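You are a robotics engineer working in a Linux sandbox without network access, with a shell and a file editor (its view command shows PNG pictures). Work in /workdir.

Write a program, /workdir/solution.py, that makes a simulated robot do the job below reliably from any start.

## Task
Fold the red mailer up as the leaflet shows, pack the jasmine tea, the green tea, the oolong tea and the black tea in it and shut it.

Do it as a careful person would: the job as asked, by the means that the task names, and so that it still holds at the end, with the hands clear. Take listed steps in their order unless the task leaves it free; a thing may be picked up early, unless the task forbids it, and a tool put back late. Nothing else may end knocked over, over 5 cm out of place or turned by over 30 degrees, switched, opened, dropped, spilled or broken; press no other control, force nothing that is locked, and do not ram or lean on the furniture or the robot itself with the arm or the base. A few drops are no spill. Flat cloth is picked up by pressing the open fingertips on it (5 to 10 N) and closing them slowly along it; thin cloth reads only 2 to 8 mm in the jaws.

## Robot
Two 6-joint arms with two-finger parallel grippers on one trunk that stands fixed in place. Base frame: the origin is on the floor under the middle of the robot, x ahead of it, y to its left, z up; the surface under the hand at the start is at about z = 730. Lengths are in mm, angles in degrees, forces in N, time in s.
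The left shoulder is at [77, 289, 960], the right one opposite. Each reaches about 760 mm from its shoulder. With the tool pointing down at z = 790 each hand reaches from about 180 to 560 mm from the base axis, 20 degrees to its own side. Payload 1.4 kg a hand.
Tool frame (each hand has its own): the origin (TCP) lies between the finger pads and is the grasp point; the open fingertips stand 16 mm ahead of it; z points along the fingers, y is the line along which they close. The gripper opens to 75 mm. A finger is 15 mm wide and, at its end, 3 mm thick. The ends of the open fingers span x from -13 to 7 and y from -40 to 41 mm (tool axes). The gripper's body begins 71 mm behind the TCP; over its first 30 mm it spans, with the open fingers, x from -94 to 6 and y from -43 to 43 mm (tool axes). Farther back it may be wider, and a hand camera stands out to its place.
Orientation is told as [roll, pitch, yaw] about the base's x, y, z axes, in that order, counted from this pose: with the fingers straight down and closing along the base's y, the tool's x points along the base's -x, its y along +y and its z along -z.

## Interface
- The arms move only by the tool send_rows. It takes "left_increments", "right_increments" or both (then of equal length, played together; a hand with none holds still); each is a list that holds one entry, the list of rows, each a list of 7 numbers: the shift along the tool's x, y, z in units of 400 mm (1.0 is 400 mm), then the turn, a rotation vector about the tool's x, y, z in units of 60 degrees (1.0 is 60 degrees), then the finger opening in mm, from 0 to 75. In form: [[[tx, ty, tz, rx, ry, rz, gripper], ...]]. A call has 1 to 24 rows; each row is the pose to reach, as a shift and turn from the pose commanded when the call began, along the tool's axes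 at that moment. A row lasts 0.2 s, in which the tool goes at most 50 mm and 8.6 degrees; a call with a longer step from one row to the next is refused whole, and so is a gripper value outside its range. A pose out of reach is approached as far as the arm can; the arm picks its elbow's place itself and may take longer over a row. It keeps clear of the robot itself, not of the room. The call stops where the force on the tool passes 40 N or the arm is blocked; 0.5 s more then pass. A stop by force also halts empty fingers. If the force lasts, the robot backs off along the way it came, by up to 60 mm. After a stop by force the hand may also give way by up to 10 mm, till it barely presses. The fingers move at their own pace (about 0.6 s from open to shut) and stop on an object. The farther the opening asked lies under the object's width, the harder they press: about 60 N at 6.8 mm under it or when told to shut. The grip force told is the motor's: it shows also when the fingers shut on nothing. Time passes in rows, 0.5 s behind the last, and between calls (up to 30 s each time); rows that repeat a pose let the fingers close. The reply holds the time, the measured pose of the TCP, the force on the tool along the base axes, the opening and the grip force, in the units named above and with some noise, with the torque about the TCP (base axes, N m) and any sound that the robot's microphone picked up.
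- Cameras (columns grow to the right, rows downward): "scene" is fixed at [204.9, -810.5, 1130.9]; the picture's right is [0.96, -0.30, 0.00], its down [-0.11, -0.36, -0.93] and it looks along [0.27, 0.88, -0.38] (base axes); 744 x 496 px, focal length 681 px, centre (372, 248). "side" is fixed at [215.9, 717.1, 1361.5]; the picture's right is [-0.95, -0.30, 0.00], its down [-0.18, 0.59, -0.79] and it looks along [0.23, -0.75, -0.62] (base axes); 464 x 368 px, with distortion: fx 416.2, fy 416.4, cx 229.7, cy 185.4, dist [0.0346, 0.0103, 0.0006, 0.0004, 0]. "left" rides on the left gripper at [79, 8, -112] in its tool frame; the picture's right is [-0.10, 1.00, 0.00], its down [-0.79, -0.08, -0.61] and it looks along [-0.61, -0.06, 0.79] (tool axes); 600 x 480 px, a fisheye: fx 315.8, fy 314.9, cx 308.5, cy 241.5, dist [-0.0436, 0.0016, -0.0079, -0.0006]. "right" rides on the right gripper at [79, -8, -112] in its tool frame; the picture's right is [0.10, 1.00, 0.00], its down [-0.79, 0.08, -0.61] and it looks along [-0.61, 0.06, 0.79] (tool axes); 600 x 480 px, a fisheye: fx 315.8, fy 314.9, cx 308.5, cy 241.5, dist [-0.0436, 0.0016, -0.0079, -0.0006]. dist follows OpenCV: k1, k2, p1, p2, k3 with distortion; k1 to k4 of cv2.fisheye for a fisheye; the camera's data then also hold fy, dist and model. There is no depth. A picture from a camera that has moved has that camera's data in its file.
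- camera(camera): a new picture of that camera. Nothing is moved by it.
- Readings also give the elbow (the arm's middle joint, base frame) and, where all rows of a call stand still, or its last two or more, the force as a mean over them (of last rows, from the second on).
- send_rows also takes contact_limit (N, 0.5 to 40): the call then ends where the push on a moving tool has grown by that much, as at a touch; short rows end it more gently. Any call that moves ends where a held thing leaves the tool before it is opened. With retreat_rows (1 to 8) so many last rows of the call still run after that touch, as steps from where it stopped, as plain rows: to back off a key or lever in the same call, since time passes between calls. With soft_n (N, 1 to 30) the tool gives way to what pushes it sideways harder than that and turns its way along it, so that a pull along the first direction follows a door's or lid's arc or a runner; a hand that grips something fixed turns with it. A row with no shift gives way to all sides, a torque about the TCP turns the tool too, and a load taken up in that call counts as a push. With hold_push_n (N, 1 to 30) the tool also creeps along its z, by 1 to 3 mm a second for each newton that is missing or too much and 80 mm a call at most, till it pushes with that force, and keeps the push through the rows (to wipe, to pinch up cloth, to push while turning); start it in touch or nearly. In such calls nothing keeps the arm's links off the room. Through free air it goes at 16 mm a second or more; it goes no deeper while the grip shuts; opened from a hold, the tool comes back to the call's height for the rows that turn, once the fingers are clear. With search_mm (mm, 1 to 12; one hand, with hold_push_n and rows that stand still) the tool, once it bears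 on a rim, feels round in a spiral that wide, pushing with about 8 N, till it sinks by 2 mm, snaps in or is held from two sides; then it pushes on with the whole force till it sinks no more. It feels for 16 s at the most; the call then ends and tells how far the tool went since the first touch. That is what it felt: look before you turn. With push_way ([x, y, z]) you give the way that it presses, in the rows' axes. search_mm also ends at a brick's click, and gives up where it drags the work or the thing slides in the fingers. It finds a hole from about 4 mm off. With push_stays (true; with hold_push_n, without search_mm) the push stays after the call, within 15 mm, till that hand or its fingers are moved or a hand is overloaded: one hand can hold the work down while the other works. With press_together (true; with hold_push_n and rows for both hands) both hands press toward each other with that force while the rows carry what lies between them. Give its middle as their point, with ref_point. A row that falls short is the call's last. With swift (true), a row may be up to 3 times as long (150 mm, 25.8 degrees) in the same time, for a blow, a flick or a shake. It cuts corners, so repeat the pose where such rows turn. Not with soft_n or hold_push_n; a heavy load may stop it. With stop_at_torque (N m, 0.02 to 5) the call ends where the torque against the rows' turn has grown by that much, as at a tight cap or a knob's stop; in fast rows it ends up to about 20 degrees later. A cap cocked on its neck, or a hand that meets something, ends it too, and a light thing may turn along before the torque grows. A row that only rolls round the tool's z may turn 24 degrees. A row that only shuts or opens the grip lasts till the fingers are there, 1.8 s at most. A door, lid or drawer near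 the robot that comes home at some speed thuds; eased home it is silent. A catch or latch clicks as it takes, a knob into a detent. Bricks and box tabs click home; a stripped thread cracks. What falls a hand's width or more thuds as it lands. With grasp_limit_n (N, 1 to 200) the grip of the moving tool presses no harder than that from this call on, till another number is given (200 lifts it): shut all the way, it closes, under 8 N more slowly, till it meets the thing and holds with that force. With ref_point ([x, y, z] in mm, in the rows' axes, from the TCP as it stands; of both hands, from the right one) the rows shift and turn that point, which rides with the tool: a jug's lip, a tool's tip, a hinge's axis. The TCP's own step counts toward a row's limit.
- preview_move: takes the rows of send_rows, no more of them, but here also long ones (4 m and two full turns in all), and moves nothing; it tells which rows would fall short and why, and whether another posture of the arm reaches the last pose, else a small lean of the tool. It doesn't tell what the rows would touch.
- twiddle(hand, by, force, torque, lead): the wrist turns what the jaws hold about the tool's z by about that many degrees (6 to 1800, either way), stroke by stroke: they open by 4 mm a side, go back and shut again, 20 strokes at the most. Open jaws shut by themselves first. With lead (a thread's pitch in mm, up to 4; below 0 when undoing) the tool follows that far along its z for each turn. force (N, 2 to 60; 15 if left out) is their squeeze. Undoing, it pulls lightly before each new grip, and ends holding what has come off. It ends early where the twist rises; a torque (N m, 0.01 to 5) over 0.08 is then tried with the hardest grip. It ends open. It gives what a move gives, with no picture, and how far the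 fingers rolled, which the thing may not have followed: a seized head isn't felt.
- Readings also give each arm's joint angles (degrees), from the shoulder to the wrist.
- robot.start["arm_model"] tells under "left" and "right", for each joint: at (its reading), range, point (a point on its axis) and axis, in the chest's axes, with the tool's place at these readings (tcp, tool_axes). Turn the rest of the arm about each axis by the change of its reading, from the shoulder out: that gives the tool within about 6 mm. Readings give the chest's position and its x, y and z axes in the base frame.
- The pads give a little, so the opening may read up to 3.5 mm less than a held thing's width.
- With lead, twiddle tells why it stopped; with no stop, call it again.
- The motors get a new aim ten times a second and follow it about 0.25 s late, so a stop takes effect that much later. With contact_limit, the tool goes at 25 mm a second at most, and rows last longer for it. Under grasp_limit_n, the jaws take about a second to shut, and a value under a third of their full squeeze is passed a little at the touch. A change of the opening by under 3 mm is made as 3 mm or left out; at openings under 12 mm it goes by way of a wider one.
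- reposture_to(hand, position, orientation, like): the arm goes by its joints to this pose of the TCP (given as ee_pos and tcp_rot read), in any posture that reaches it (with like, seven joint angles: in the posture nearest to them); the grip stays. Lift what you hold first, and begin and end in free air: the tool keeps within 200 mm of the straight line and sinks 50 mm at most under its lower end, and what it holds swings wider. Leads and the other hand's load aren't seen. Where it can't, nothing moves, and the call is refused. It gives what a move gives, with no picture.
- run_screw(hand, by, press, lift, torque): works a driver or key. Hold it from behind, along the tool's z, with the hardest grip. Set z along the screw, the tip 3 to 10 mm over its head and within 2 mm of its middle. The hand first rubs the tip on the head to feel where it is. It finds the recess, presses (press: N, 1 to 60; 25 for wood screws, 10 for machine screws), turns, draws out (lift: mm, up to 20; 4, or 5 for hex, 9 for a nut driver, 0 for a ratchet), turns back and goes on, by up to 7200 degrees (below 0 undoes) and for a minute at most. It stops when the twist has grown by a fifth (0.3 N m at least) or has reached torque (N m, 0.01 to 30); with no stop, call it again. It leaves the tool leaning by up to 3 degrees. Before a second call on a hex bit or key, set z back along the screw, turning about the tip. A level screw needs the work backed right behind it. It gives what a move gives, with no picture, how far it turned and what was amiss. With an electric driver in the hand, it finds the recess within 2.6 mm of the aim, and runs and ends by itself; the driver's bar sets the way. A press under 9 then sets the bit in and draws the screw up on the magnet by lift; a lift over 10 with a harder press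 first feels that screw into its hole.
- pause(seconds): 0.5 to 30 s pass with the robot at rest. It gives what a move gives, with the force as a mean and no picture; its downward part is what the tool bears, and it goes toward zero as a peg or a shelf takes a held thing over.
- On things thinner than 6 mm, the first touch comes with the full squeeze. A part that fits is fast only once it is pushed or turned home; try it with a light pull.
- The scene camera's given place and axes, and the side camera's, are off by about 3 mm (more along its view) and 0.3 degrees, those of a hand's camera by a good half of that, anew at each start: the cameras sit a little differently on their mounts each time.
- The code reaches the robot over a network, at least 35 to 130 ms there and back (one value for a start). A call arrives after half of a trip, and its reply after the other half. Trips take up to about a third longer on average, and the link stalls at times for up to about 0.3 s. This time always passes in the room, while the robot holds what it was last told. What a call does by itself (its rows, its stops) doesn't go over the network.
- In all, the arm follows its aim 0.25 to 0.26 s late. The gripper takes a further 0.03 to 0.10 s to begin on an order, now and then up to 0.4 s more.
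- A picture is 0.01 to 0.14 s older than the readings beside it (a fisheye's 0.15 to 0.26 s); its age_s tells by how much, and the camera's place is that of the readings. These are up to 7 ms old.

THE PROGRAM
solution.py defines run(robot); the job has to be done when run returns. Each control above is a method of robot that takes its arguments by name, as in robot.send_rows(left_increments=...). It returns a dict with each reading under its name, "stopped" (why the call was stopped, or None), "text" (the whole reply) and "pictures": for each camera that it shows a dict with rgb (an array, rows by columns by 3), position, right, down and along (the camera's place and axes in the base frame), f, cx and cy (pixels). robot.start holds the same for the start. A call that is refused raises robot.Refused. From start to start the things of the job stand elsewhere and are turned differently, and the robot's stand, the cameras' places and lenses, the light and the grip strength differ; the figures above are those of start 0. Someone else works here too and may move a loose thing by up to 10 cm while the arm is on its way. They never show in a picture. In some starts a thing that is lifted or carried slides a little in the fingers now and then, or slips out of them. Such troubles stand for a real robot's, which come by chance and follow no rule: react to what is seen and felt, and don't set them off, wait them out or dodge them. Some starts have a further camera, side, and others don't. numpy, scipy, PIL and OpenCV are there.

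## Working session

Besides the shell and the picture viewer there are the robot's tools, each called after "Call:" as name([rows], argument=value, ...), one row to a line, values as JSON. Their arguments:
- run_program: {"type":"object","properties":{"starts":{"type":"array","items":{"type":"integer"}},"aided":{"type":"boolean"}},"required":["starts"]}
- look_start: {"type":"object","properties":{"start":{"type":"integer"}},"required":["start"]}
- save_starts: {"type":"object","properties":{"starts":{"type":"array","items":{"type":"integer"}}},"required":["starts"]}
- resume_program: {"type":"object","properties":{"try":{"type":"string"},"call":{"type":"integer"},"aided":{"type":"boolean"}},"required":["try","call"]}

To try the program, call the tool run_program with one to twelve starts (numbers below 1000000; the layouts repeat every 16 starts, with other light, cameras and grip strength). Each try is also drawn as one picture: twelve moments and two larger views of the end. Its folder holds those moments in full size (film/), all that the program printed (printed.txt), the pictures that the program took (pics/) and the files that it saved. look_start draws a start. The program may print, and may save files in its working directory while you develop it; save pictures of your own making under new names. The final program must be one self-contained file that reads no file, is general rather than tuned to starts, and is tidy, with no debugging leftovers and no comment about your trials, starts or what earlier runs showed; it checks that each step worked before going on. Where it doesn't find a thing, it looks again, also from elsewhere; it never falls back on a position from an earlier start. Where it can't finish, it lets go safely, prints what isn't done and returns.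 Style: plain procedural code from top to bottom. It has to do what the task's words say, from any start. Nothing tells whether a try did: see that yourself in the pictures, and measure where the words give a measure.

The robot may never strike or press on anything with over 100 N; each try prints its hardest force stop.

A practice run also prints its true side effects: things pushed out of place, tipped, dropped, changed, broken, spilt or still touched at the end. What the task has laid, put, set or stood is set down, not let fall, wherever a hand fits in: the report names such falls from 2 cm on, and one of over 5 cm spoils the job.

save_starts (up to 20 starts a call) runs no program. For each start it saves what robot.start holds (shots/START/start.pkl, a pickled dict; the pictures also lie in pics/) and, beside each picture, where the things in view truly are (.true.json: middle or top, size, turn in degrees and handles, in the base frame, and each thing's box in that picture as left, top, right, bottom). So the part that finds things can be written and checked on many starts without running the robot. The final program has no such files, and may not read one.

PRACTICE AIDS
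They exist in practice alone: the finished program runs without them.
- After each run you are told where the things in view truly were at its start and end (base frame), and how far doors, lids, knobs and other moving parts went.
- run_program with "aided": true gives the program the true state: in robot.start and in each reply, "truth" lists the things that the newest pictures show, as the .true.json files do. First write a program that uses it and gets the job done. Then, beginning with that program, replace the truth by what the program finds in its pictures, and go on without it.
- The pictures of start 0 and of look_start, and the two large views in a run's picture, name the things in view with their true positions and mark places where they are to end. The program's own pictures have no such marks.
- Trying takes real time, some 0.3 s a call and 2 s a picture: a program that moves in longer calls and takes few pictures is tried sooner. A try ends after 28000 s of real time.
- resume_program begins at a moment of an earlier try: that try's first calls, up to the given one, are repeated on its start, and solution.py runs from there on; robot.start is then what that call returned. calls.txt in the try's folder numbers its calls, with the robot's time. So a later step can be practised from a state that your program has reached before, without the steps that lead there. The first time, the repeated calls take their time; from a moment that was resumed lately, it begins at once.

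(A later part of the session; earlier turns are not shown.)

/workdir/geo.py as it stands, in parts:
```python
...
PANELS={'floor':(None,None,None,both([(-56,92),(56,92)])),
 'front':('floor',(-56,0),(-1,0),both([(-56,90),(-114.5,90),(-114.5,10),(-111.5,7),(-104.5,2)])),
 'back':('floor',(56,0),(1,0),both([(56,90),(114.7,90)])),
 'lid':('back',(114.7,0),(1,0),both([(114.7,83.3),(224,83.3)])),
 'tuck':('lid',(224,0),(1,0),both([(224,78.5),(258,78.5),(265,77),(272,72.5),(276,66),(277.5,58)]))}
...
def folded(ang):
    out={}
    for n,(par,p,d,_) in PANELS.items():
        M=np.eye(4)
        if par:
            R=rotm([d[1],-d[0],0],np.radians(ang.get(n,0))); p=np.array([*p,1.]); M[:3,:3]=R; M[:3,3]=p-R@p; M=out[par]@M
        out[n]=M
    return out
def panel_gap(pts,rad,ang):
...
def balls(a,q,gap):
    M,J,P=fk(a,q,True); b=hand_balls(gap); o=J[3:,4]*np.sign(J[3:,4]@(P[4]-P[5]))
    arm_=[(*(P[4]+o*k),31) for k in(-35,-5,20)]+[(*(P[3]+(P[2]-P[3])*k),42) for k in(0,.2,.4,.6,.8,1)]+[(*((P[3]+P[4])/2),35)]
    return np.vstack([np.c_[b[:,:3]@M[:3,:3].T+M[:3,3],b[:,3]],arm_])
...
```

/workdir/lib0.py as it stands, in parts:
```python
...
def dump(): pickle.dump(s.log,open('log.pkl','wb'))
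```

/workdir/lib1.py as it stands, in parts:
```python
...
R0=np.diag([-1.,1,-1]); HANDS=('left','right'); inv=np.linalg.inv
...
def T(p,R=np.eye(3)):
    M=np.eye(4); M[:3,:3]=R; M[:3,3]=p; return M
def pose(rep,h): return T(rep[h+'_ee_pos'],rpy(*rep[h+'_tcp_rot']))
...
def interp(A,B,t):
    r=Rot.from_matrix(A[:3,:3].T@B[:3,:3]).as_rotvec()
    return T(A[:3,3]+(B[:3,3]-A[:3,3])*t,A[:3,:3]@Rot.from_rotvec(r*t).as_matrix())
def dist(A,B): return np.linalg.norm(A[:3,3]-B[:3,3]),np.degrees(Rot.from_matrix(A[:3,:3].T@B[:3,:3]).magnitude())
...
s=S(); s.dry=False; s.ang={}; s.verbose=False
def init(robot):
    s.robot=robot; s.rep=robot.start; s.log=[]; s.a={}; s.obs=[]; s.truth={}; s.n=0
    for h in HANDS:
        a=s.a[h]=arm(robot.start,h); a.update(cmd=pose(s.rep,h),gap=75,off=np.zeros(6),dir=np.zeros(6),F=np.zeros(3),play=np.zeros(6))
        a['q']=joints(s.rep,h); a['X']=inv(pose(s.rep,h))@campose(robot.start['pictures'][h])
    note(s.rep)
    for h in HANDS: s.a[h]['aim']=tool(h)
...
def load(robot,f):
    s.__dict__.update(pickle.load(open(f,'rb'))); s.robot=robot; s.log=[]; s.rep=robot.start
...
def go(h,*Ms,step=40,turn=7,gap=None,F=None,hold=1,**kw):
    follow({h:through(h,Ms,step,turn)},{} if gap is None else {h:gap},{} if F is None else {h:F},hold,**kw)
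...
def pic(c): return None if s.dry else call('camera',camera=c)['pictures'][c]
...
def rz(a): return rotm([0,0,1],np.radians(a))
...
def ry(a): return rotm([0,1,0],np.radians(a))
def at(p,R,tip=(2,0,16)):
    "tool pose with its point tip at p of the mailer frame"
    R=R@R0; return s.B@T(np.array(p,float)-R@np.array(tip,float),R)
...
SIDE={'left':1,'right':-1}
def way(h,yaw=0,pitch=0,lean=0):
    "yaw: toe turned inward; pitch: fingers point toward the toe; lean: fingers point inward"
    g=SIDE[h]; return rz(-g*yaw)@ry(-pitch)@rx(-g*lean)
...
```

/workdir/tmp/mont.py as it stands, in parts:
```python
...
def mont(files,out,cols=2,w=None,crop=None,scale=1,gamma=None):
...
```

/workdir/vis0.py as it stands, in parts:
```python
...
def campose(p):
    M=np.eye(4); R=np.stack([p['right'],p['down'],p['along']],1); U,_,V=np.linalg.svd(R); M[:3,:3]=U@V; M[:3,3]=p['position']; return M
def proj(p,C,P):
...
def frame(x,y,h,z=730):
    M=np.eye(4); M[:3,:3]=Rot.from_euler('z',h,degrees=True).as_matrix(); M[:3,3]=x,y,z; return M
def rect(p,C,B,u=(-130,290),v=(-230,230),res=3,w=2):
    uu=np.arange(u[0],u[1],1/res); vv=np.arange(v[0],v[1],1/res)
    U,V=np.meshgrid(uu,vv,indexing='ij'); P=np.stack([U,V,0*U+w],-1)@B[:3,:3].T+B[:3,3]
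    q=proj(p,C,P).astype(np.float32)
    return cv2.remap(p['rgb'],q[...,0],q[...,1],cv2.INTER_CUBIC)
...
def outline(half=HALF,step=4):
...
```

View /workdir/start0/pics/000_scene.png

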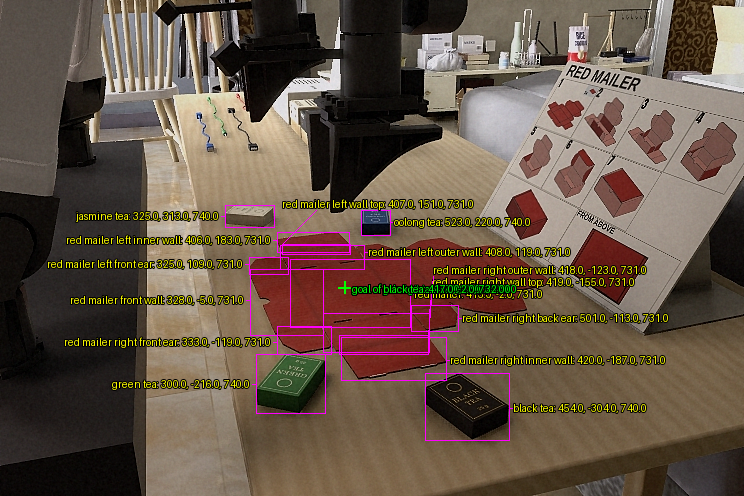

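Call:
resume_program(try="036_start0", call=53, aided=true)

```text
start 0: the program ran to its end; ended at 106 s after 44 calls; force stops 0; side effects: present is still touched; present front is still touched; picture: runs/037_start0/film.png
truly, at the start (base frame, mm): red mailer middle [413.0, -2.0, 731.0], turned -88.0 degrees; jasmine tea middle [325.0, 313.0, 740.0], turned -120.0 degrees; red mailer inside top [417.0, -2.0, 732.0], turned -88.0 degrees; green tea middle [300.0, -216.0, 740.0], turned 145.0 degrees; oolong tea middle [523.0, 220.0, 740.0], turned 164.0 degrees; black tea middle [454.0, -304.0, 740.0], turned 18.0 degrees; red mailer right inner wall middle [420.0, -187.0, 731.0], turned to 0.0 degrees (shut 90.0, open 0.0); red mailer right front ear middle [333.0, -119.0, 731.0], turned to -0.0 degrees (shut 90.0, open 0.0); red mailer right wall top middle [419.0, -155.0, 731.0], turned to 0.0 degrees (shut 90.0, open 0.0); red mailer right outer wall middle [418.0, -123.0, 731.0], turned to -0.0 degrees (shut 90.0, open 0.0); red mailer left front ear middle [325.0, 109.0, 731.0], turned to -0.0 degrees (shut 90.0, open 0.0); red mailer left outer wall middle [408.0, 119.0, 731.0], turned to -0.0 degrees (shut 90.0, open 0.0); red mailer front wall middle [328.0, -5.0, 731.0], turned to 0.0 degrees (shut 90.0, open 0.0); red mailer left wall top middle [407.0, 151.0, 731.0], turned to 0.0 degrees (shut 90.0, open 0.0); red mailer left inner wall middle [406.0, 183.0, 731.0], turned to 0.0 degrees (shut 90.0, open 0.0); red mailer right back ear middle [501.0, -113.0, 731.0], turned to 0.0 degrees (shut 90.0, open 0.0)
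truly, at the end (base frame, mm): red mailer middle [394.0, -3.0, 731.0], turned -91.0 degrees; jasmine tea middle [325.0, 313.0, 740.0], turned -120.0 degrees; red mailer inside top [398.0, -3.0, 732.0], turned -91.0 degrees; green tea middle [298.0, -216.0, 740.0], turned 146.0 degrees; oolong tea middle [523.0, 220.0, 740.0], turned 164.0 degrees; black tea middle [454.0, -304.0, 740.0], turned 18.0 degrees; red mailer right outer wall middle [393.0, -125.0, 731.0], turned to 0.4 degrees (shut 90.0, open 0.0); red mailer left outer wall middle [396.0, 118.0, 731.0], turned to 0.3 degrees (shut 90.0, open 0.0); red mailer right front ear middle [309.0, -116.0, 731.0], turned to 0.0 degrees (shut 90.0, open 0.0); red mailer left wall top middle [396.0, 150.0, 732.0], turned to -0.0 degrees (shut 90.0, open 0.0); red mailer right wall top middle [392.0, -157.0, 732.0], turned to -0.0 degrees (shut 90.0, open 0.0); red mailer left back ear middle [477.0, 110.0, 743.0], turned to 0.0 degrees (shut 90.0, open 0.0); red mailer left inner wall middle [396.0, 182.0, 732.0], turned to -0.0 degrees (shut 90.0, open 0.0); red mailer front wall middle [309.0, -2.0, 731.0], turned to 0.0 degrees (shut 90.0, open 0.0); red mailer left front ear middle [312.0, 112.0, 731.0], turned to 0.0 degrees (shut 90.0, open 0.0); red mailer right inner wall middle [392.0, -188.0, 732.0], turned to -0.0 degrees (shut 90.0, open 0.0)
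truly, parts that move: red mailer right inner wall turns from 90 (shut) to 0 (open) degrees: 0 at the start, 0 to 0 on the way, -0 at the end; red mailer right front ear turns from 90 (shut) to 0 (open) degrees: -0 at the start, -0.5 to -0 on the way, 0 at the end; red mailer right wall top turns from 90 (shut) to 0 (open) degrees: 0 at the start, 0 to 0 on the way, -0 at the end; red mailer right outer wall turns from 90 (shut) to 0 (open) degrees: -0 at the start, -0 to 0.4 on the way, 0.4 at the end; red mailer left front ear turns from 90 (shut) to 0 (open) degrees: -0 at the start, -0 to -0 on the way, 0 at the end; red mailer left outer wall turns from 90 (shut) to 0 (open) degrees: -0 at the start, -0 to 0.3 on the way, 0.3 at the end; red mailer front wall turns from 90 (shut) to 0 (open) degrees: 0 at the start, 0 to 0 on the way, 0 at the end; red mailer left wall top turns from 90 (shut) to 0 (open) degrees: 0 at the start, 0 to 0 on the way, -0 at the end
grip r tip [ 86.8 -88.4  23. ] err [-1.2  0.6 -1. ] [ 0.  0. -0.] F [-2.4, -1.7, 0.3] g 2.2
grip T 414.0 -4.0 -88.0  {'rbe': 89.9}
30 r tip [ 85.2 -86.6  30.6] err [20.7  2.4 -7. ] [ 1. -4. -0.] F [12.1, 3.6, -5.5] g 2.2
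30 T 414.0 -4.0 -88.0  {'bw': 10.3, 'rbe': 88.9}
60 r tip [ 63.5 -89.8  39.6] err [20.7 -0.8  3.7] [ 1. -4. -3.] F [10.5, 2.3, -4.8] g 2.2
60 T 407.0 -8.0 -93.0  {'bw': 33.0, 'rbe': 88.2}
88 r tip [ 46.2 -86.8  37.3] err [20.   2.2 13.3] [ 2. -4. -2.] F [6.3, 0.5, 1.0] g 2.2
88 T 406.0 -9.0 -93.0  {'bw': 56.1, 'rbe': 85.6}
CHECKPOINT c4 call 71
pre T 402.0 -8.0 -92.0  {'bw': 56.3, 'rbe': 86.6}
wing l tip [55.5 94.1 84.5] err [-0.5 -0.9 -0.5] [-0. -0. -1.] F [-0.4, -0.1, -2.6] g 0.0
wing T 401.0 -8.0 -91.0  {'bw': 56.3, 'rbe': 86.7}
free T 399.0 -4.0 -91.0 24 {'bw': 24.4, 'rbe': 49.8}
held T 394.0 -3.0 -91.0  {'bw': 24.4, 'rbe': 49.8}
CHECKPOINT c5 call 89
108 l tip [35.8 97.2 78.7] err [-2.   2.2 -3.4] [0. 1. 0.] F [7.0, -0.5, -2.5] g 0.0
108 T 394.0 -3.0 -91.0  {'bw': 24.4, 'rbe': 49.8}
128 l tip [17.5 97.6 68.1] err [-2.4  2.6 -4.5] [0. 1. 1.] F [5.1, 0.2, -2.1] g 0.0
128 T 394.0 -3.0 -91.0  {'bw': 24.4, 'rbe': 49.8}
148 l tip [ 3.6 97.2 54.3] err [-2.6  2.2 -3.1] [0. 1. 0.] F [0.6, 1.1, 1.5] g 0.0
148 T 394.0 -3.0 -91.0  {'bw': 24.4, 'rbe': 49.8}
163 l tip [-2.4 96.8 41.6] err [-2.2  1.8 -1.8] [0. 1. 0.] F [0.2, 0.4, 2.5] g 0.0
163 T 394.0 -3.0 -91.0  {'bw': 24.4, 'rbe': 49.8}
```

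```bash
cd /workdir; ls runs/037_start0/pics; cat tmp/mont.py; python tmp/mont.py $(ls runs/037_start0/pics/*scene*.png | head -9) -c 3 -k 180 100 620 420 -g 0.7
```

```text
067_right.json
067_right.png
080_right.json
080_right.png
081_scene.json
081_scene.png
083_scene.json
083_scene.png
085_scene.json
085_scene.png
087_scene.json
087_scene.png
093_left.json
093_left.png
094_scene.json
094_scene.png
097_left.json
097_left.png
098_scene.json
098_scene.png
101_left.json
101_left.png
102_scene.json
102_scene.png
107_left.json
107_left.png
108_scene.json
108_scene.png
110_scene.json
110_scene.png
112_scene.json
112_scene.png
114_scene.json
114_scene.png
116_scene.json
116_scene.png
import sys,cv2,numpy as np
def mont(files,out,cols=2,w=None,crop=None,scale=1,gamma=None):
    ims=[]
    for f in files:
        im=cv2.imread(f) if isinstance(f,str) else f
        if crop: im=im[crop[1]:crop[3],crop[0]:crop[2]]
        if gamma: im=(255*(im/255.)**gamma).astype(np.uint8)
        if scale!=1: im=cv2.resize(im,None,fx=scale,fy=scale,interpolation=cv2.INTER_CUBIC if scale>1 else cv2.INTER_AREA)
        im=im.copy()
        if isinstance(f,str): cv2.putText(im,f.split('/')[-1][:-4],(3,14),0,.5,(0,255,255),1)
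        ims.append(im)
    H=max(i.shape[0] for i in ims);W=max(i.shape[1] for i in ims)
    rows=(len(ims)+cols-1)//cols
    o=np.zeros((H*rows,W*cols,3),np.uint8)
    for k,i in enumerate(ims): o[k//cols*H:k//cols*H+i.shape[0],k%cols*W:k%cols*W+i.shape[1]]=i
    cv2.imwrite(out,o)
if __name__=='__main__':
    import argparse
    a=argparse.ArgumentParser();a.add_argument('f',nargs='+');a.add_argument('-o',default='/workdir/tmp/m.png');a.add_argument('-c',type=int,default=2);a.add_argument('-s',type=float,default=1);a.add_argument('-k',type=int,nargs=4);a.add_argument('-g',type=float)
    a=a.parse_args();mont(a.f,a.o,a.c,crop=a.k,scale=a.s,gamma=a.g)
```

View /workdir/tmp/m.png

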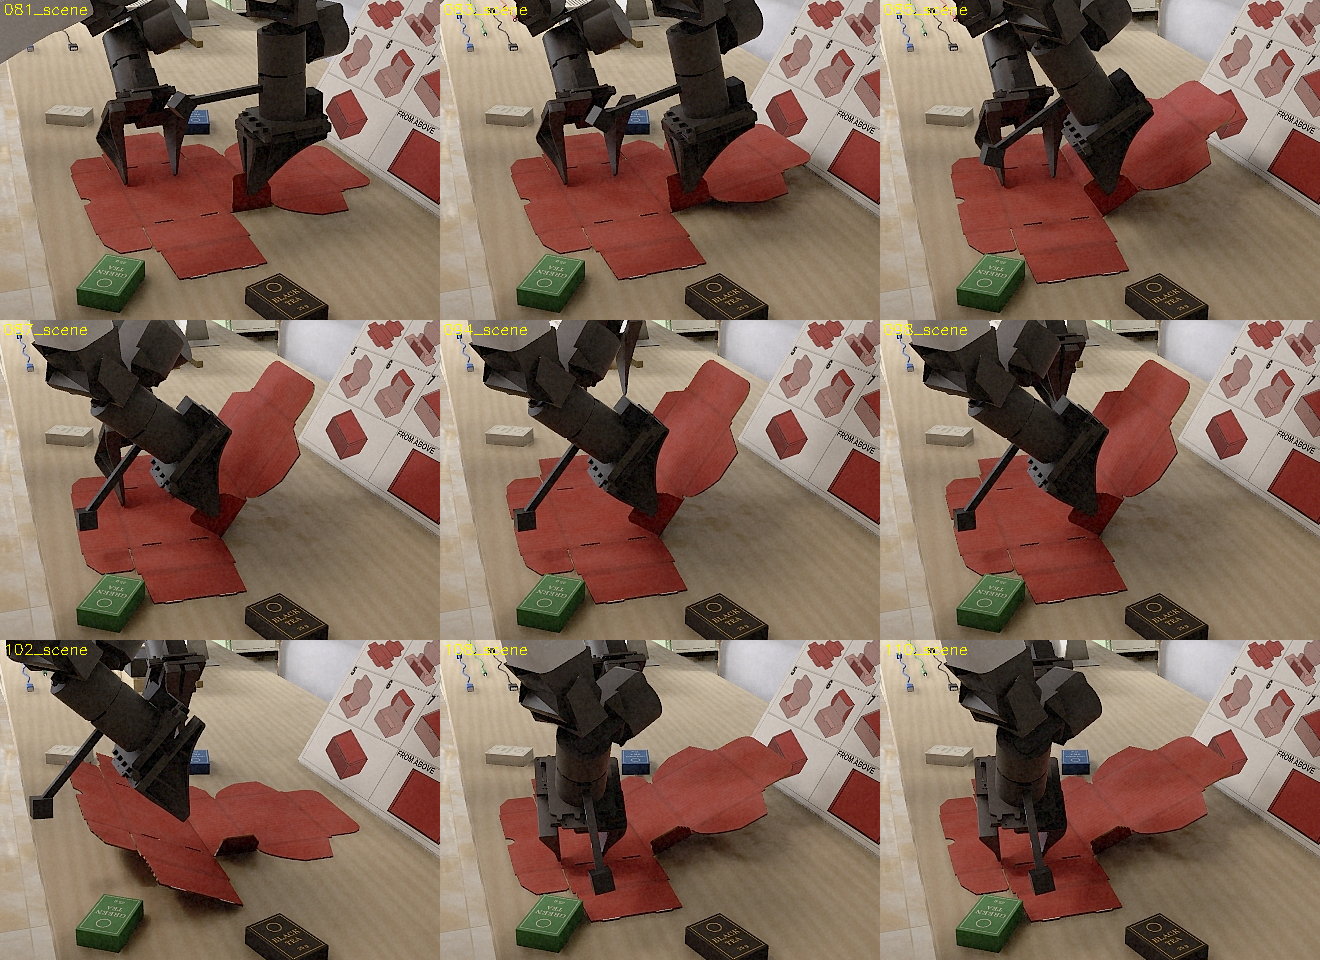

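```bash
cd /workdir; cat dry.py; cat vis0.py
cat > tmp/opt.py <<'E'
import sys; sys.path.insert(0,'/workdir')
from steps import *
from scipy.optimize import minimize
st=pickle.load(open('/workdir/shots/0/start.pkl','rb'))
class Rb: start=st
init(Rb); s.dry=True
def evalp(h,M,ang,gap,skip=()):
    a=s.a[h]; q,e=ik(a,M,np.radians([0,100,70,-45,90,0]) if 0 else a['q0'])
    m=np.degrees(np.minimum(q-a['rng'][:,0],a['rng'][:,1]-q)).min()-e
    b=balls(a,q,gap); P=(b[:,:3]-s.B[:3,3])@s.B[:3,:3]; big=b[:,3]>3.2
    pg={k:v[big].min() for k,v in panel_gap(P,b[:,3],ang).items() if k not in skip}
    pg['tab']=(P[:,2]-b[:,3])[big].min(); pg['plat']=(np.hypot(np.maximum(b[:,0]-170,0),np.maximum(b[:,2]-850,0))-b[:,3]).min()
    return m,pg,q,P,b[:,3]
for h in HANDS: s.a[h]['q0']=s.a[h]['q'].copy()
E
cat > tmp/o1.py <<'E'
from opt import *
for B in [(420,0,0),(370,0,0),(390,-30,25),(400,-40,60)]:
  s.B=frame(*B); print(B)
  for th in (40,55,70,90,120,165):
    ang={'back':th,'bearL':40 if th<100 else 10}; Mb=folded(ang)['back']; p=(Mb@[103,68,-3,1])[:3]; best=[]
    for yaw in (-90,-60,-30,0,30,60,90):
      for az in (-60,-90,-110,-130,-150,-180):
        for tilt in (0,20,35,45,55,62):
          if tilt==0 and az!=-90: continue
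          W=rz(az)@ry(-tilt)@rz(-az)@rz(-yaw)
          m,pg,q,P,r=evalp(L,at(p,W),ang,0)
          if m<4 or pg['tab']<3: continue
          loc=(P-Mb[:3,3])@Mb[:3,:3]; inside=(np.abs(loc[:,1])<np.where(loc[:,0]>135,132,89))&(loc[:,0]>56)&(loc[:,0]<277)
          pen=(-loc[:,2]-r)[inside&(r>3.2)].min()
          best.append((round(min(pen,min(pg.values())),1),round(m),yaw,az,tilt,min(pg,key=pg.get)))
    best.sort(reverse=True); print(th,best[:3])
E
cd tmp; time python o1.py
```

```text
import sys,pickle; sys.path.insert(0,'/workdir')
import lib1,solution
class R: pass
r=R(); r.start=pickle.load(open('shots/%s/start.pkl'%(sys.argv[1] if len(sys.argv)>1 else 0),'rb')); lib1.s.dry=True
solution.run(r)
import numpy as np, cv2, json
from scipy.spatial.transform import Rotation as Rot
def loadpic(f):
    p=json.load(open(f[:-4]+'.json')); p={k:(np.array(v) if isinstance(v,list) else v) for k,v in p.items()}
    p['rgb']=cv2.imread(f)[:,:,::-1].copy(); return p
def campose(p):
    M=np.eye(4); R=np.stack([p['right'],p['down'],p['along']],1); U,_,V=np.linalg.svd(R); M[:3,:3]=U@V; M[:3,3]=p['position']; return M
def proj(p,C,P):
    Q=(P-C[:3,3])@C[:3,:3]
    fy=p.get('fy',p['f'])
    if p.get('model')=='fisheye':
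        r=np.hypot(Q[...,0],Q[...,1])+1e-9; t=np.arctan2(r,Q[...,2]); k=p['dist']; t2=t*t
        d=t*(1+t2*(k[0]+t2*(k[1]+t2*(k[2]+t2*k[3]))))/r
        x,y=Q[...,0]*d,Q[...,1]*d
    else:
        x,y=Q[...,0]/Q[...,2],Q[...,1]/Q[...,2]
        if 'dist' in p:
            k=p['dist']; r2=x*x+y*y; g=1+r2*(k[0]+r2*(k[1]+r2*k[4]))
            x,y=x*g+2*k[2]*x*y+k[3]*(r2+2*x*x),y*g+k[2]*(r2+2*y*y)+2*k[3]*x*y
    return np.stack([p['f']*x+p['cx'],fy*y+p['cy']],-1)
def frame(x,y,h,z=730):
    M=np.eye(4); M[:3,:3]=Rot.from_euler('z',h,degrees=True).as_matrix(); M[:3,3]=x,y,z; return M
def rect(p,C,B,u=(-130,290),v=(-230,230),res=3,w=2):
    uu=np.arange(u[0],u[1],1/res); vv=np.arange(v[0],v[1],1/res)
    U,V=np.meshgrid(uu,vv,indexing='ij'); P=np.stack([U,V,0*U+w],-1)@B[:3,:3].T+B[:3,3]
    q=proj(p,C,P).astype(np.float32)
    return cv2.remap(p['rgb'],q[...,0],q[...,1],cv2.INTER_CUBIC)
HALF=[(-114.5,11),(-114.5,89),None,(-112.5,91),(-111,116),(-97,141.3),(-62,141.3),None,(-57,143),(-57,151),None,(-53.5,154),(-50.7,213.3),(-41,213.3),None,(-19,213.3),(19,213.3),None,(41,213.3),(50.7,213.3),(53.5,154),None,(57,151),(57,143),None,(62,141.3),(97,141.3),(111,116),(112,100),None,(122,97),(125,103),(135,114),(148,123.5),(163,132.5),(202.5,132.5),(218.5,84),None,(227,78.5),(258,78.5),(265,77),(272,72.5),(276,66),(277.5,58),(277.5,0)]
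def outline(half=HALF,step=4):
    P=[];N=[]
    for sg in(1,-1):
        for a,b in zip(half,half[1:]):
            if a is None or b is None: continue
            a=np.array(a,float);b=np.array(b,float);L=np.linalg.norm(b-a);n=int(L/step)
            if L<4: continue
            d=(b-a)/L
            for t in (np.arange(n)+.5)/n:
                q=a+(b-a)*t; P.append([q[0],sg*q[1],2]); N.append([-d[1],sg*d[0],0])
    return np.array(P),np.array(N)
def redness(p):
    im=p['rgb'].astype(np.float32)
    return im
def sample(im,q):
    q=q.astype(np.float32); return cv2.remap(im,q[...,0],q[...,1],cv2.INTER_LINEAR,borderValue=0)
def find_edges(p,C,P,N,rng):
    im=p['rgb'].astype(np.float32)
    q=proj(p,C,P); tq=proj(p,C,P+np.cross(N,[0,0,1.])*.5)-q; n=np.stack([tq[:,1],-tq[:,0]],1); n/=np.linalg.norm(n,axis=1)[:,None]
    n*=np.sign(((proj(p,C,P+N*.5)-q)*n).sum(1))[:,None]
    ts=np.arange(-rng-3,rng+3.01,.5)
    S=sample(im,q[:,None]+n[:,None]*ts[None,:,None])
    r=(S[...,0]-S[...,1])/(S[...,0]+S[...,1]+8)
    lin=S[...,1]
    a=r[:,:-12]; b=r[:,12:]; tc=ts[6:-6]
    g=r[:,4:-8]-r[:,8:-4]
    tab=(S[:,12:,0]-S[:,12:,2])/(S[:,12:,0]+S[:,12:,2]+8)
    ok=(a>.3)&(b<.25)&(tab>.1)
    sc=np.where(ok,g,0)*np.exp(-.5*(tc/rng)**2)
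    k=sc.argmax(1); i=np.arange(len(P)); good=sc[i,k]>.05
    # half level crossing of green
    off=tc[k].copy()
    for j in np.where(good)[0]:
        seg=lin[j,k[j]:k[j]+13]; m=(seg[0]+seg[-1])/2; c=np.where((seg[:-1]<m)&(seg[1:]>=m))[0]
        if len(c)==0: good[j]=False; continue
        c=c[-1]; off[j]=ts[k[j]+c]+.5*(m-seg[c])/(seg[c+1]-seg[c])
    return q+n*off[:,None],n,good
def bump(C,x):
    D=np.eye(4); D[:3,:3]=Rot.from_rotvec(x[3:]).as_matrix(); D[:3,3]=x[:3]; return C@D
def fit_flat(p,C,rngs=(30,20,12,8,5,3,3),P=None,N=None):
    "C camera in the mailer frame"
    if P is None: P,N=outline()
    C0=C.copy(); x=np.zeros(6); sig=np.array([8,8,8,.06,.06,.06])
    for rng in rngs:
        C=bump(C0,x)
        Pp=P.copy(); Pp[((C[:3,3]-P)*N).sum(1)>0,2]=0.3
        e,n,good=find_edges(p,C,Pp,N,rng)
        f=lambda x:((proj(p,bump(C0,x),Pp[good])-e[good])*n[good]).sum(1)
        for it in range(4):
            r=f(x); J=np.stack([(f(x+np.eye(6)[k]*sig[k]*1e-3)-r)/1e-3 for k in range(6)],1)
            w=1/(1+(r/(rng/4))**2)/max(rng/4,1)**2
            x=x-sig*np.linalg.solve(J.T@(J*w[:,None])+np.eye(6),J.T@(w*r)+x/sig)
    return bump(C0,x),np.median(abs(r)),good.sum()
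(420, 0, 0)
40 [(np.float64(-59.0), 44, -30, -90, 45, 'wingL'), (np.float64(-70.2), 27, 0, -90, 62, 'wingL'), (np.float64(-75.0), 34, 0, -90, 55, 'wingL')]
55 [(np.float64(-33.7), 34, -30, -90, 55, 'wingL'), (np.float64(-39.4), 44, -30, -90, 45, 'wingL'), (np.float64(-51.1), 27, 0, -90, 62, 'wingL')]
70 [(np.float64(-10.8), 34, -60, -90, 55, 'wingL'), (np.float64(-14.7), 34, -30, -90, 55, 'wingL'), (np.float64(-22.9), 44, -30, -90, 45, 'wingL')]
90 [(np.float64(1.5), 12, 0, -110, 45, 'back'), (np.float64(0.7), 17, 0, -110, 35, 'lid'), (np.float64(0.6), 8, -30, -110, 55, 'back')]
120 [(np.float64(11.1), 10, -60, -130, 35, 'lid'), (np.float64(10.9), 6, 90, -130, 35, 'lid'), (np.float64(10.8), 9, -60, -150, 20, 'lid')]
165 [(np.float64(19.3), 6, -90, -180, 20, 'back'), (np.float64(18.9), 17, 90, -150, 20, 'back'), (np.float64(18.7), 10, 60, -150, 20, 'back')]
(370, 0, 0)
40 [(np.float64(-38.9), 26, -30, -110, 45, 'wingL'), (np.float64(-49.9), 15, 0, -110, 55, 'wingL'), (np.float64(-59.0), 44, -30, -90, 45, 'wingL')]
55 [(np.float64(-17.7), 10, 0, -110, 62, 'wingL'), (np.float64(-19.9), 28, -30, -110, 45, 'wingL'), (np.float64(-24.6), 19, 0, -110, 55, 'wingL')]
70 [(np.float64(-1.1), 16, 0, -110, 62, 'lid'), (np.float64(-2.4), 23, 0, -110, 55, 'wingL'), (np.float64(-3.9), 25, -30, -110, 55, 'wingL')]
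90 [(np.float64(4.3), 7, 0, -130, 35, 'lid'), (np.float64(4.2), 8, -60, -130, 45, 'lid'), (np.float64(3.2), 6, 30, -130, 35, 'lid')]
120 [(np.float64(14.0), 5, -60, -150, 35, 'lid'), (np.float64(12.8), 6, 30, -130, 45, 'back'), (np.float64(12.5), 17, 30, -130, 35, 'lid')]
165 [(np.float64(19.3), 15, 90, -180, 20, 'back'), (np.float64(18.9), 29, 90, -150, 20, 'back'), (np.float64(18.7), 26, 60, -150, 20, 'back')]
(390, -30, 25)
40 [(np.float64(-38.6), 40, 0, -130, 45, 'wingL'), (np.float64(-38.9), 45, -30, -110, 45, 'wingL'), (np.float64(-41.1), 26, 30, -130, 62, 'wingL')]
55 [(np.float64(-1.8), 33, 0, -130, 55, 'lid'), (np.float64(-12.0), 41, 0, -130, 45, 'wingL'), (np.float64(-14.8), 26, 30, -130, 62, 'wingL')]
70 [(np.float64(4.5), 10, -60, -150, 55, 'lid'), (np.float64(3.1), 33, 0, -130, 55, 'lid'), (np.float64(3.1), 26, 30, -130, 62, 'lid')]
90 [(np.float64(9.2), 15, -60, -150, 55, 'tab'), (np.float64(9.0), 11, 30, -150, 45, 'lid'), (np.float64(8.4), 26, 30, -130, 62, 'lid')]
120 [(np.float64(16.7), 10, 60, -150, 55, 'back'), (np.float64(16.1), 20, 30, -150, 45, 'back'), (np.float64(16.1), 10, 30, -150, 55, 'back')]
165 [(np.float64(19.3), 22, 90, -180, 20, 'back'), (np.float64(18.9), 41, 90, -150, 20, 'back'), (np.float64(18.7), 40, 60, -150, 20, 'back')]
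(400, -40, 60)
40 [(np.float64(-38.3), 12, 90, -180, 62, 'lid'), (np.float64(-38.6), 36, 0, -130, 45, 'wingL'), (np.float64(-40.7), 27, 60, -150, 62, 'lid')]
55 [(np.float64(-1.8), 31, 0, -130, 55, 'lid'), (np.float64(-4.9), 34, 30, -150, 55, 'lid'), (np.float64(-10.4), 14, 90, -180, 62, 'lid')]
70 [(np.float64(9.7), 16, 90, -180, 62, 'lid'), (np.float64(7.0), 24, 60, -180, 55, 'lid'), (np.float64(6.7), 28, 60, -150, 62, 'lid')]
90 [(np.float64(15.3), 21, 90, -180, 62, 'lid'), (np.float64(13.5), 28, 90, -180, 55, 'lid'), (np.float64(13.3), 28, 60, -180, 55, 'lid')]
120 [(np.float64(19.6), 27, 90, -180, 62, 'back'), (np.float64(19.3), 34, 90, -180, 55, 'back'), (np.float64(18.1), 41, 30, -180, 45, 'back')]
165 [(np.float64(19.3), 46, 90, -180, 20, 'back'), (np.float64(18.9), 62, 90, -150, 20, 'back'), (np.float64(18.7), 64, 60, -150, 20, 'back')]
real	0m20.764s
user	0m20.785s
sys	0m0.071s
```

```bash
cd /workdir; cat tmp/top.py; python - <<'E'
import json
for t in json.load(open('shots/0/pics/'+[f for f in __import__('os').listdir('shots/0/pics') if f.endswith('scene.true.json')][0])):
    print(t if 'mailer ' not in t['name'] else t['name'])
E
ls shots/0/pics shots/1/pics
```

```text
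import sys,json,pickle; sys.path.insert(0,'/workdir')
from vis0 import *
from tmp.mont import mont
ims=[]
for k in range(16):
    st=pickle.load(open(f'shots/{k}/start.pkl','rb')); p=st['pictures']['scene']
    p={a:(np.array(b) if isinstance(b,list) else b) for a,b in p.items()}
    im=rect(p,campose(p),frame(0,0,0),u=(50,950),v=(-550,550),res=.36,w=0)[::-1,::-1,::-1].copy()
    px=lambda x,y:(int((550-y)*.36),int((950-x)*.36))
    for y in(300,-300): cv2.circle(im,px(60,y),int(480*.36),(255,255,0),1)
    cv2.rectangle(im,px(476,217),px(305,-217),(0,255,0),1)
    cv2.putText(im,str(k),(3,16),0,.6,(0,255,255),2); ims.append(im)
mont(ims,'tmp/m.png',4)
shots/0/pics:
000_left.json
000_left.png
000_left.true.json
000_right.json
000_right.png
000_right.true.json
000_scene.json
000_scene.png
000_scene.true.json
000_side.json
000_side.png
000_side.true.json

shots/1/pics:
000_left.json
000_left.png
000_left.true.json
000_right.json
000_right.png
000_right.true.json
000_scene.json
000_scene.png
000_scene.true.json
000_side.json
000_side.png
000_side.true.jsonTraceback (most recent call last):
  File "<stdin>", line 3, in <module>
TypeError: string indices must be integers, not 'str'
```

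```bash
cd /workdir; cat > tmp/top2.py <<'E'
import sys,json,pickle; sys.path.insert(0,'/workdir')
from vis0 import *
from geo import *
from tmp.mont import mont
ims=[]; B=frame(*map(float,sys.argv[1:4]))
for k in range(16):
    st=pickle.load(open(f'shots/{k}/start.pkl','rb')); p=st['pictures']['scene']
    p={a:(np.array(b) if isinstance(b,list) else b) for a,b in p.items()}
    im=rect(p,campose(p),frame(0,0,0),u=(50,900),v=(-550,500),res=.36,w=0)[::-1,::-1,::-1].copy()
    px=lambda x,y:(int((500-y)*.36),int((900-x)*.36))
    for n,(a,b,c,P) in PANELS.items(): cv2.polylines(im,[np.array([px(*(B@[u,v,0,1])[:2]) for u,v in P])],True,(0,255,0),1)
    cv2.putText(im,str(k),(3,16),0,.6,(0,255,255),2); ims.append(im)
mont(ims,'tmp/m.png',4)
E
python tmp/top2.py 390 -30 25; head -c 1500 shots/0/pics/000_scene.true.json
```

```text
{"time_s": 0.0, "things": [{"name": "red mailer", "centre": [413.0, -2.0, 731.0], "size": [184.0, 112.0, 2.0], "yaw": -88.0, "tilt": 0, "foot_top_z": [730.0, 732.0], "box": [290, 259, 410, 327]}, {"name": "jasmine tea", "centre": [325.0, 313.0, 740.0], "size": [46.0, 70.0, 20.0], "yaw": -120.0, "tilt": 0, "foot_top_z": [730.0, 750.0], "box": [225, 205, 274, 227]}, {"name": "red mailer inside", "top": [417.0, -2.0, 732.0], "size": [142.0, 86.0], "yaw": -88.0}, {"name": "green tea", "centre": [300.0, -216.0, 740.0], "size": [46.0, 70.0, 20.0], "yaw": 145.0, "tilt": 0, "foot_top_z": [730.0, 750.0], "box": [256, 354, 325, 413]}, {"name": "oolong tea", "centre": [523.0, 220.0, 740.0], "size": [46.0, 70.0, 20.0], "yaw": 164.0, "tilt": 0, "foot_top_z": [730.0, 750.0], "box": [361, 210, 390, 235]}, {"name": "black tea", "centre": [454.0, -304.0, 740.0], "size": [46.0, 70.0, 20.0], "yaw": 18.0, "tilt": 0, "foot_top_z": [730.0, 750.0], "box": [425, 373, 509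, 440]}, {"name": "red mailer right inner wall", "centre": [420.0, -187.0, 731.0], "handles": [[421.0, -208.0, 731.0]], "moves": "turns", "axis": [-1.0, -0.04, 0.0], "pivot": [419.0, -158.0, 731.0], "now": 0.0, "shut_open": [90.0, 0.0], "box": [341, 337, 446, 380]}, {"name": "red mailer right front ear", "centre": [333.0, -119.0, 731.0], "handles": [[338.0, -138.0, 731.0]], "moves": "turns", "axis": [-1.0, -0.04, 0.0], "pivot": [330.0, -94.0, 731.0], "now": -0.0, "shut_open": [90.0, 0.0], "box": [277, 326, 331, 354]}, {"name": "red m
```

View /workdir/tmp/m.png

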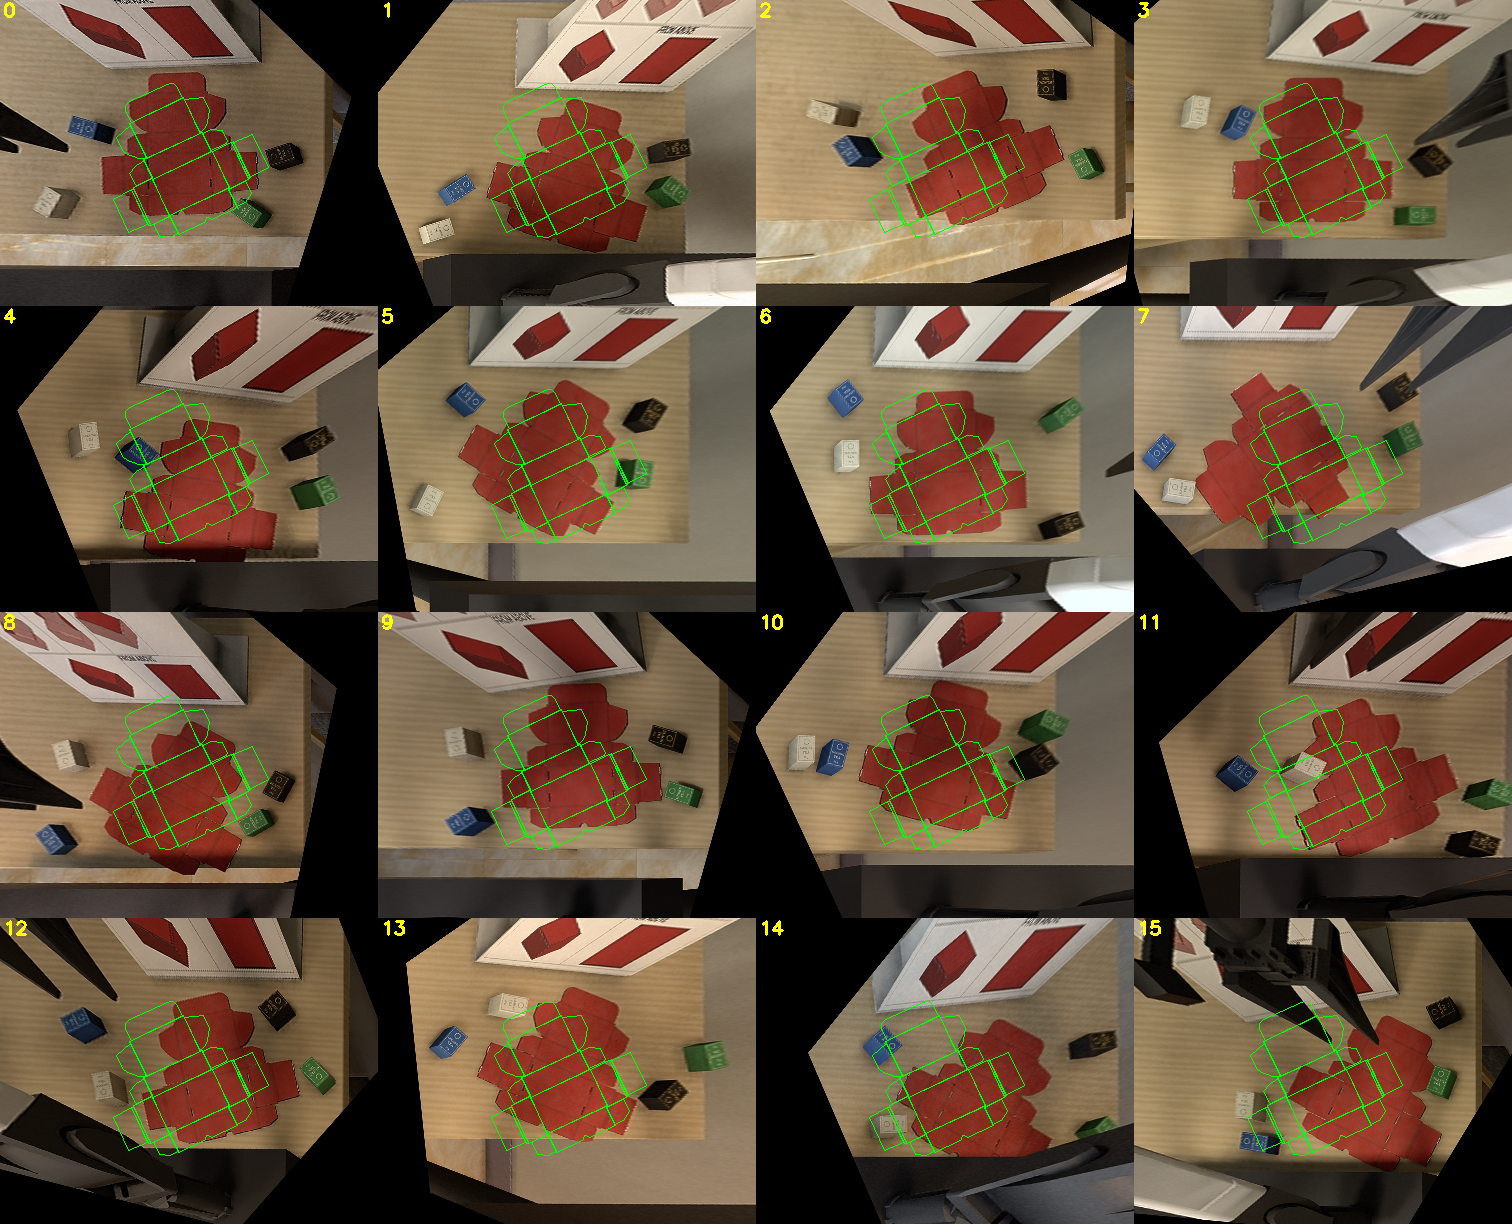

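```bash
cd /workdir; python tmp/mont.py runs/037_start0/pics/{080_right,093_left,101_left,107_left}.png -c 2 -s 1.15
```

```text
(no output)
```

View /workdir/tmp/m.png

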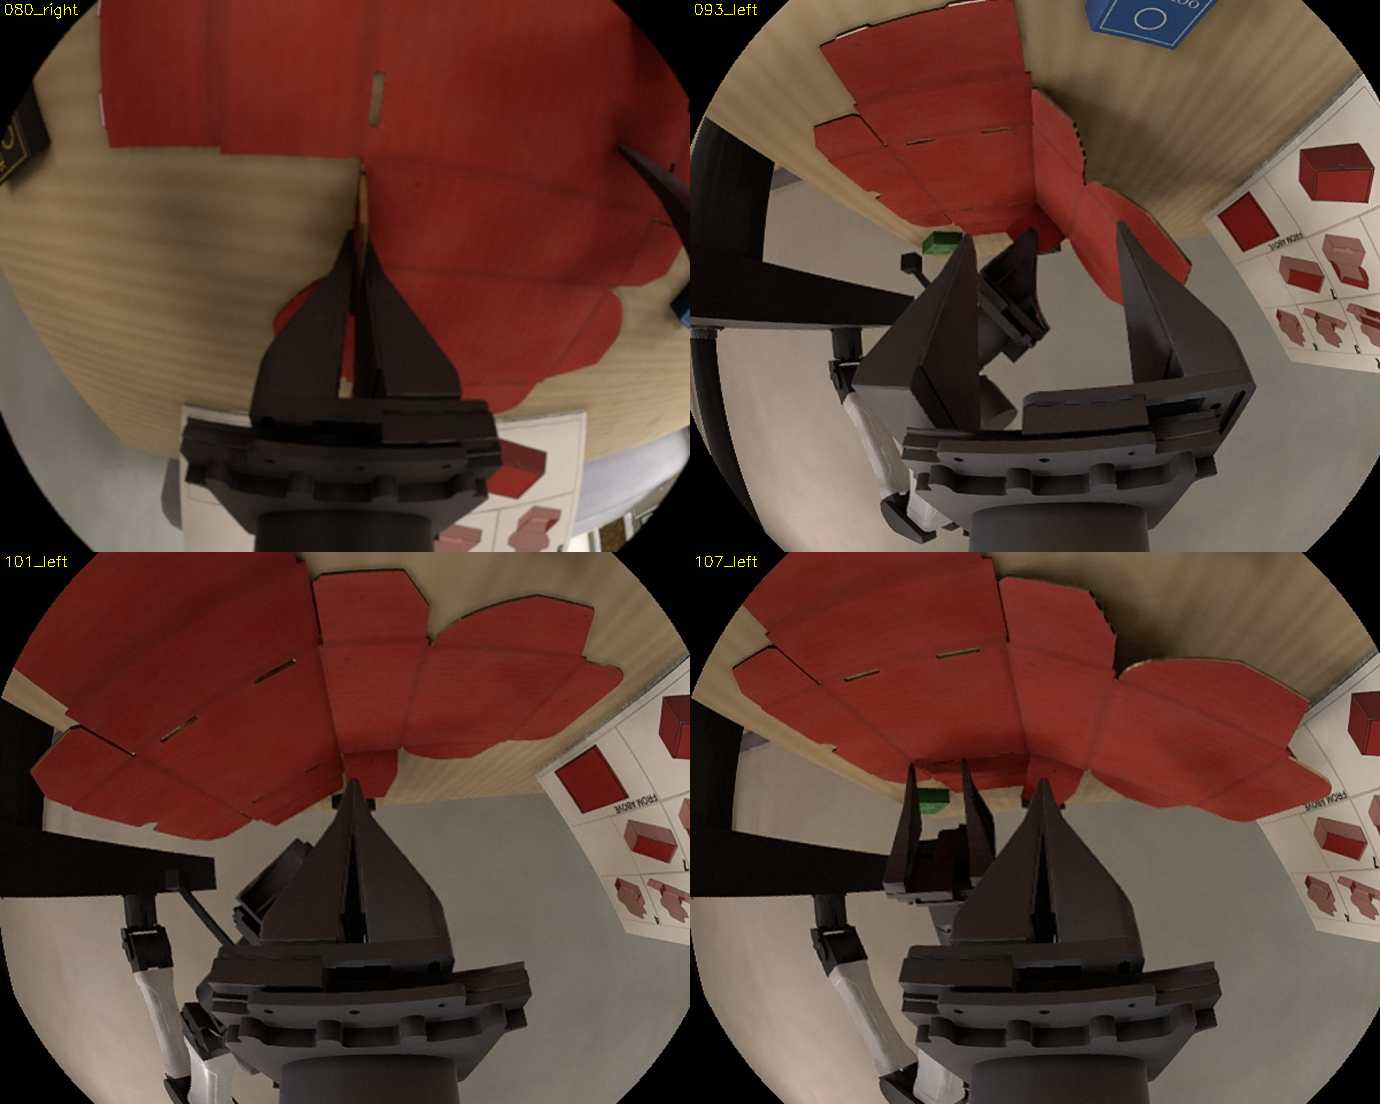

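```bash
cd /workdir; cat > solution.py <<'E'
import sys,os; sys.path.insert(0,'/workdir')
from steps import *
@guarded
def run(robot):
    init(robot); m=[t for t in robot.start.get('truth',[dict(name='red mailer',centre=[413,-2],yaw=-88)]) if t['name']=='red mailer'][0]
    s.B=frame(*m['centre'][:2],m['yaw']+90); rng=np.random.default_rng(1); data=[]
    park={h:T([330,SIDE[h]*400,960],R0) for h in HANDS}
    for h in HANDS: go(h,park[h],gap=40)
    sc=pic('scene')
    for h in HANDS:
        g=SIDE[h]; a=s.a[h]; k=0
        while k<26:
            M=at([rng.uniform(-110,150),g*rng.uniform(-50,170),rng.uniform(45,120)],way(h,rng.uniform(-30,100),rng.uniform(-5,45),rng.uniform(-15,50)))
            q,e=ik(a,M,a['q']); C=M@a['X']; b=balls(a,q,40)
            if e>.1 or np.degrees(np.minimum(q-a['rng'][:,0],a['rng'][:,1]-q)).min()<8 or (b[:,2]-b[:,3]).min()<770 or (np.hypot(np.maximum(b[:,0]-170,0),np.maximum(b[:,2]-850,0))-b[:,3]).min()<25: continue
            if dist(M,a['aim'])[1]>70 and k: continue
            P=outline()[0]@s.B[:3,:3].T+s.B[:3,3]; u=proj({**robot.start['pictures'][h]},C,P)
            if ((u[:,1]>10)&(u[:,1]<330)&(np.hypot(u[:,0]-308,u[:,1]-241)<290)).mean()<.5: continue
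            mid=interp(a['aim'],M,.5); mid[2,3]+=40
            go(h,mid,M,hold=3); k+=1; p=pic(h)
            if p: data.append((h,a['q'].copy(),a['play'].copy(),pose(s.rep,h),p,a['cmd'].copy()))
        go(h,T([0,0,60])@a['aim'],park[h])
    if not s.dry: pickle.dump((data,s.a,s.B,sc),open('cal.pkl','wb'))
E
python dry.py 0 | tail; python dry.py 3 | tail -3
```

```text
    ['right'] marg 12 clear 323 [-18.  13.  95.  72.  90. -18.] {'plat': 149, 'tab': 154}
    ['right'] marg 12 clear 323 [-18.  13.  95.  72.  90. -18.] {'plat': 149, 'tab': 154}
```

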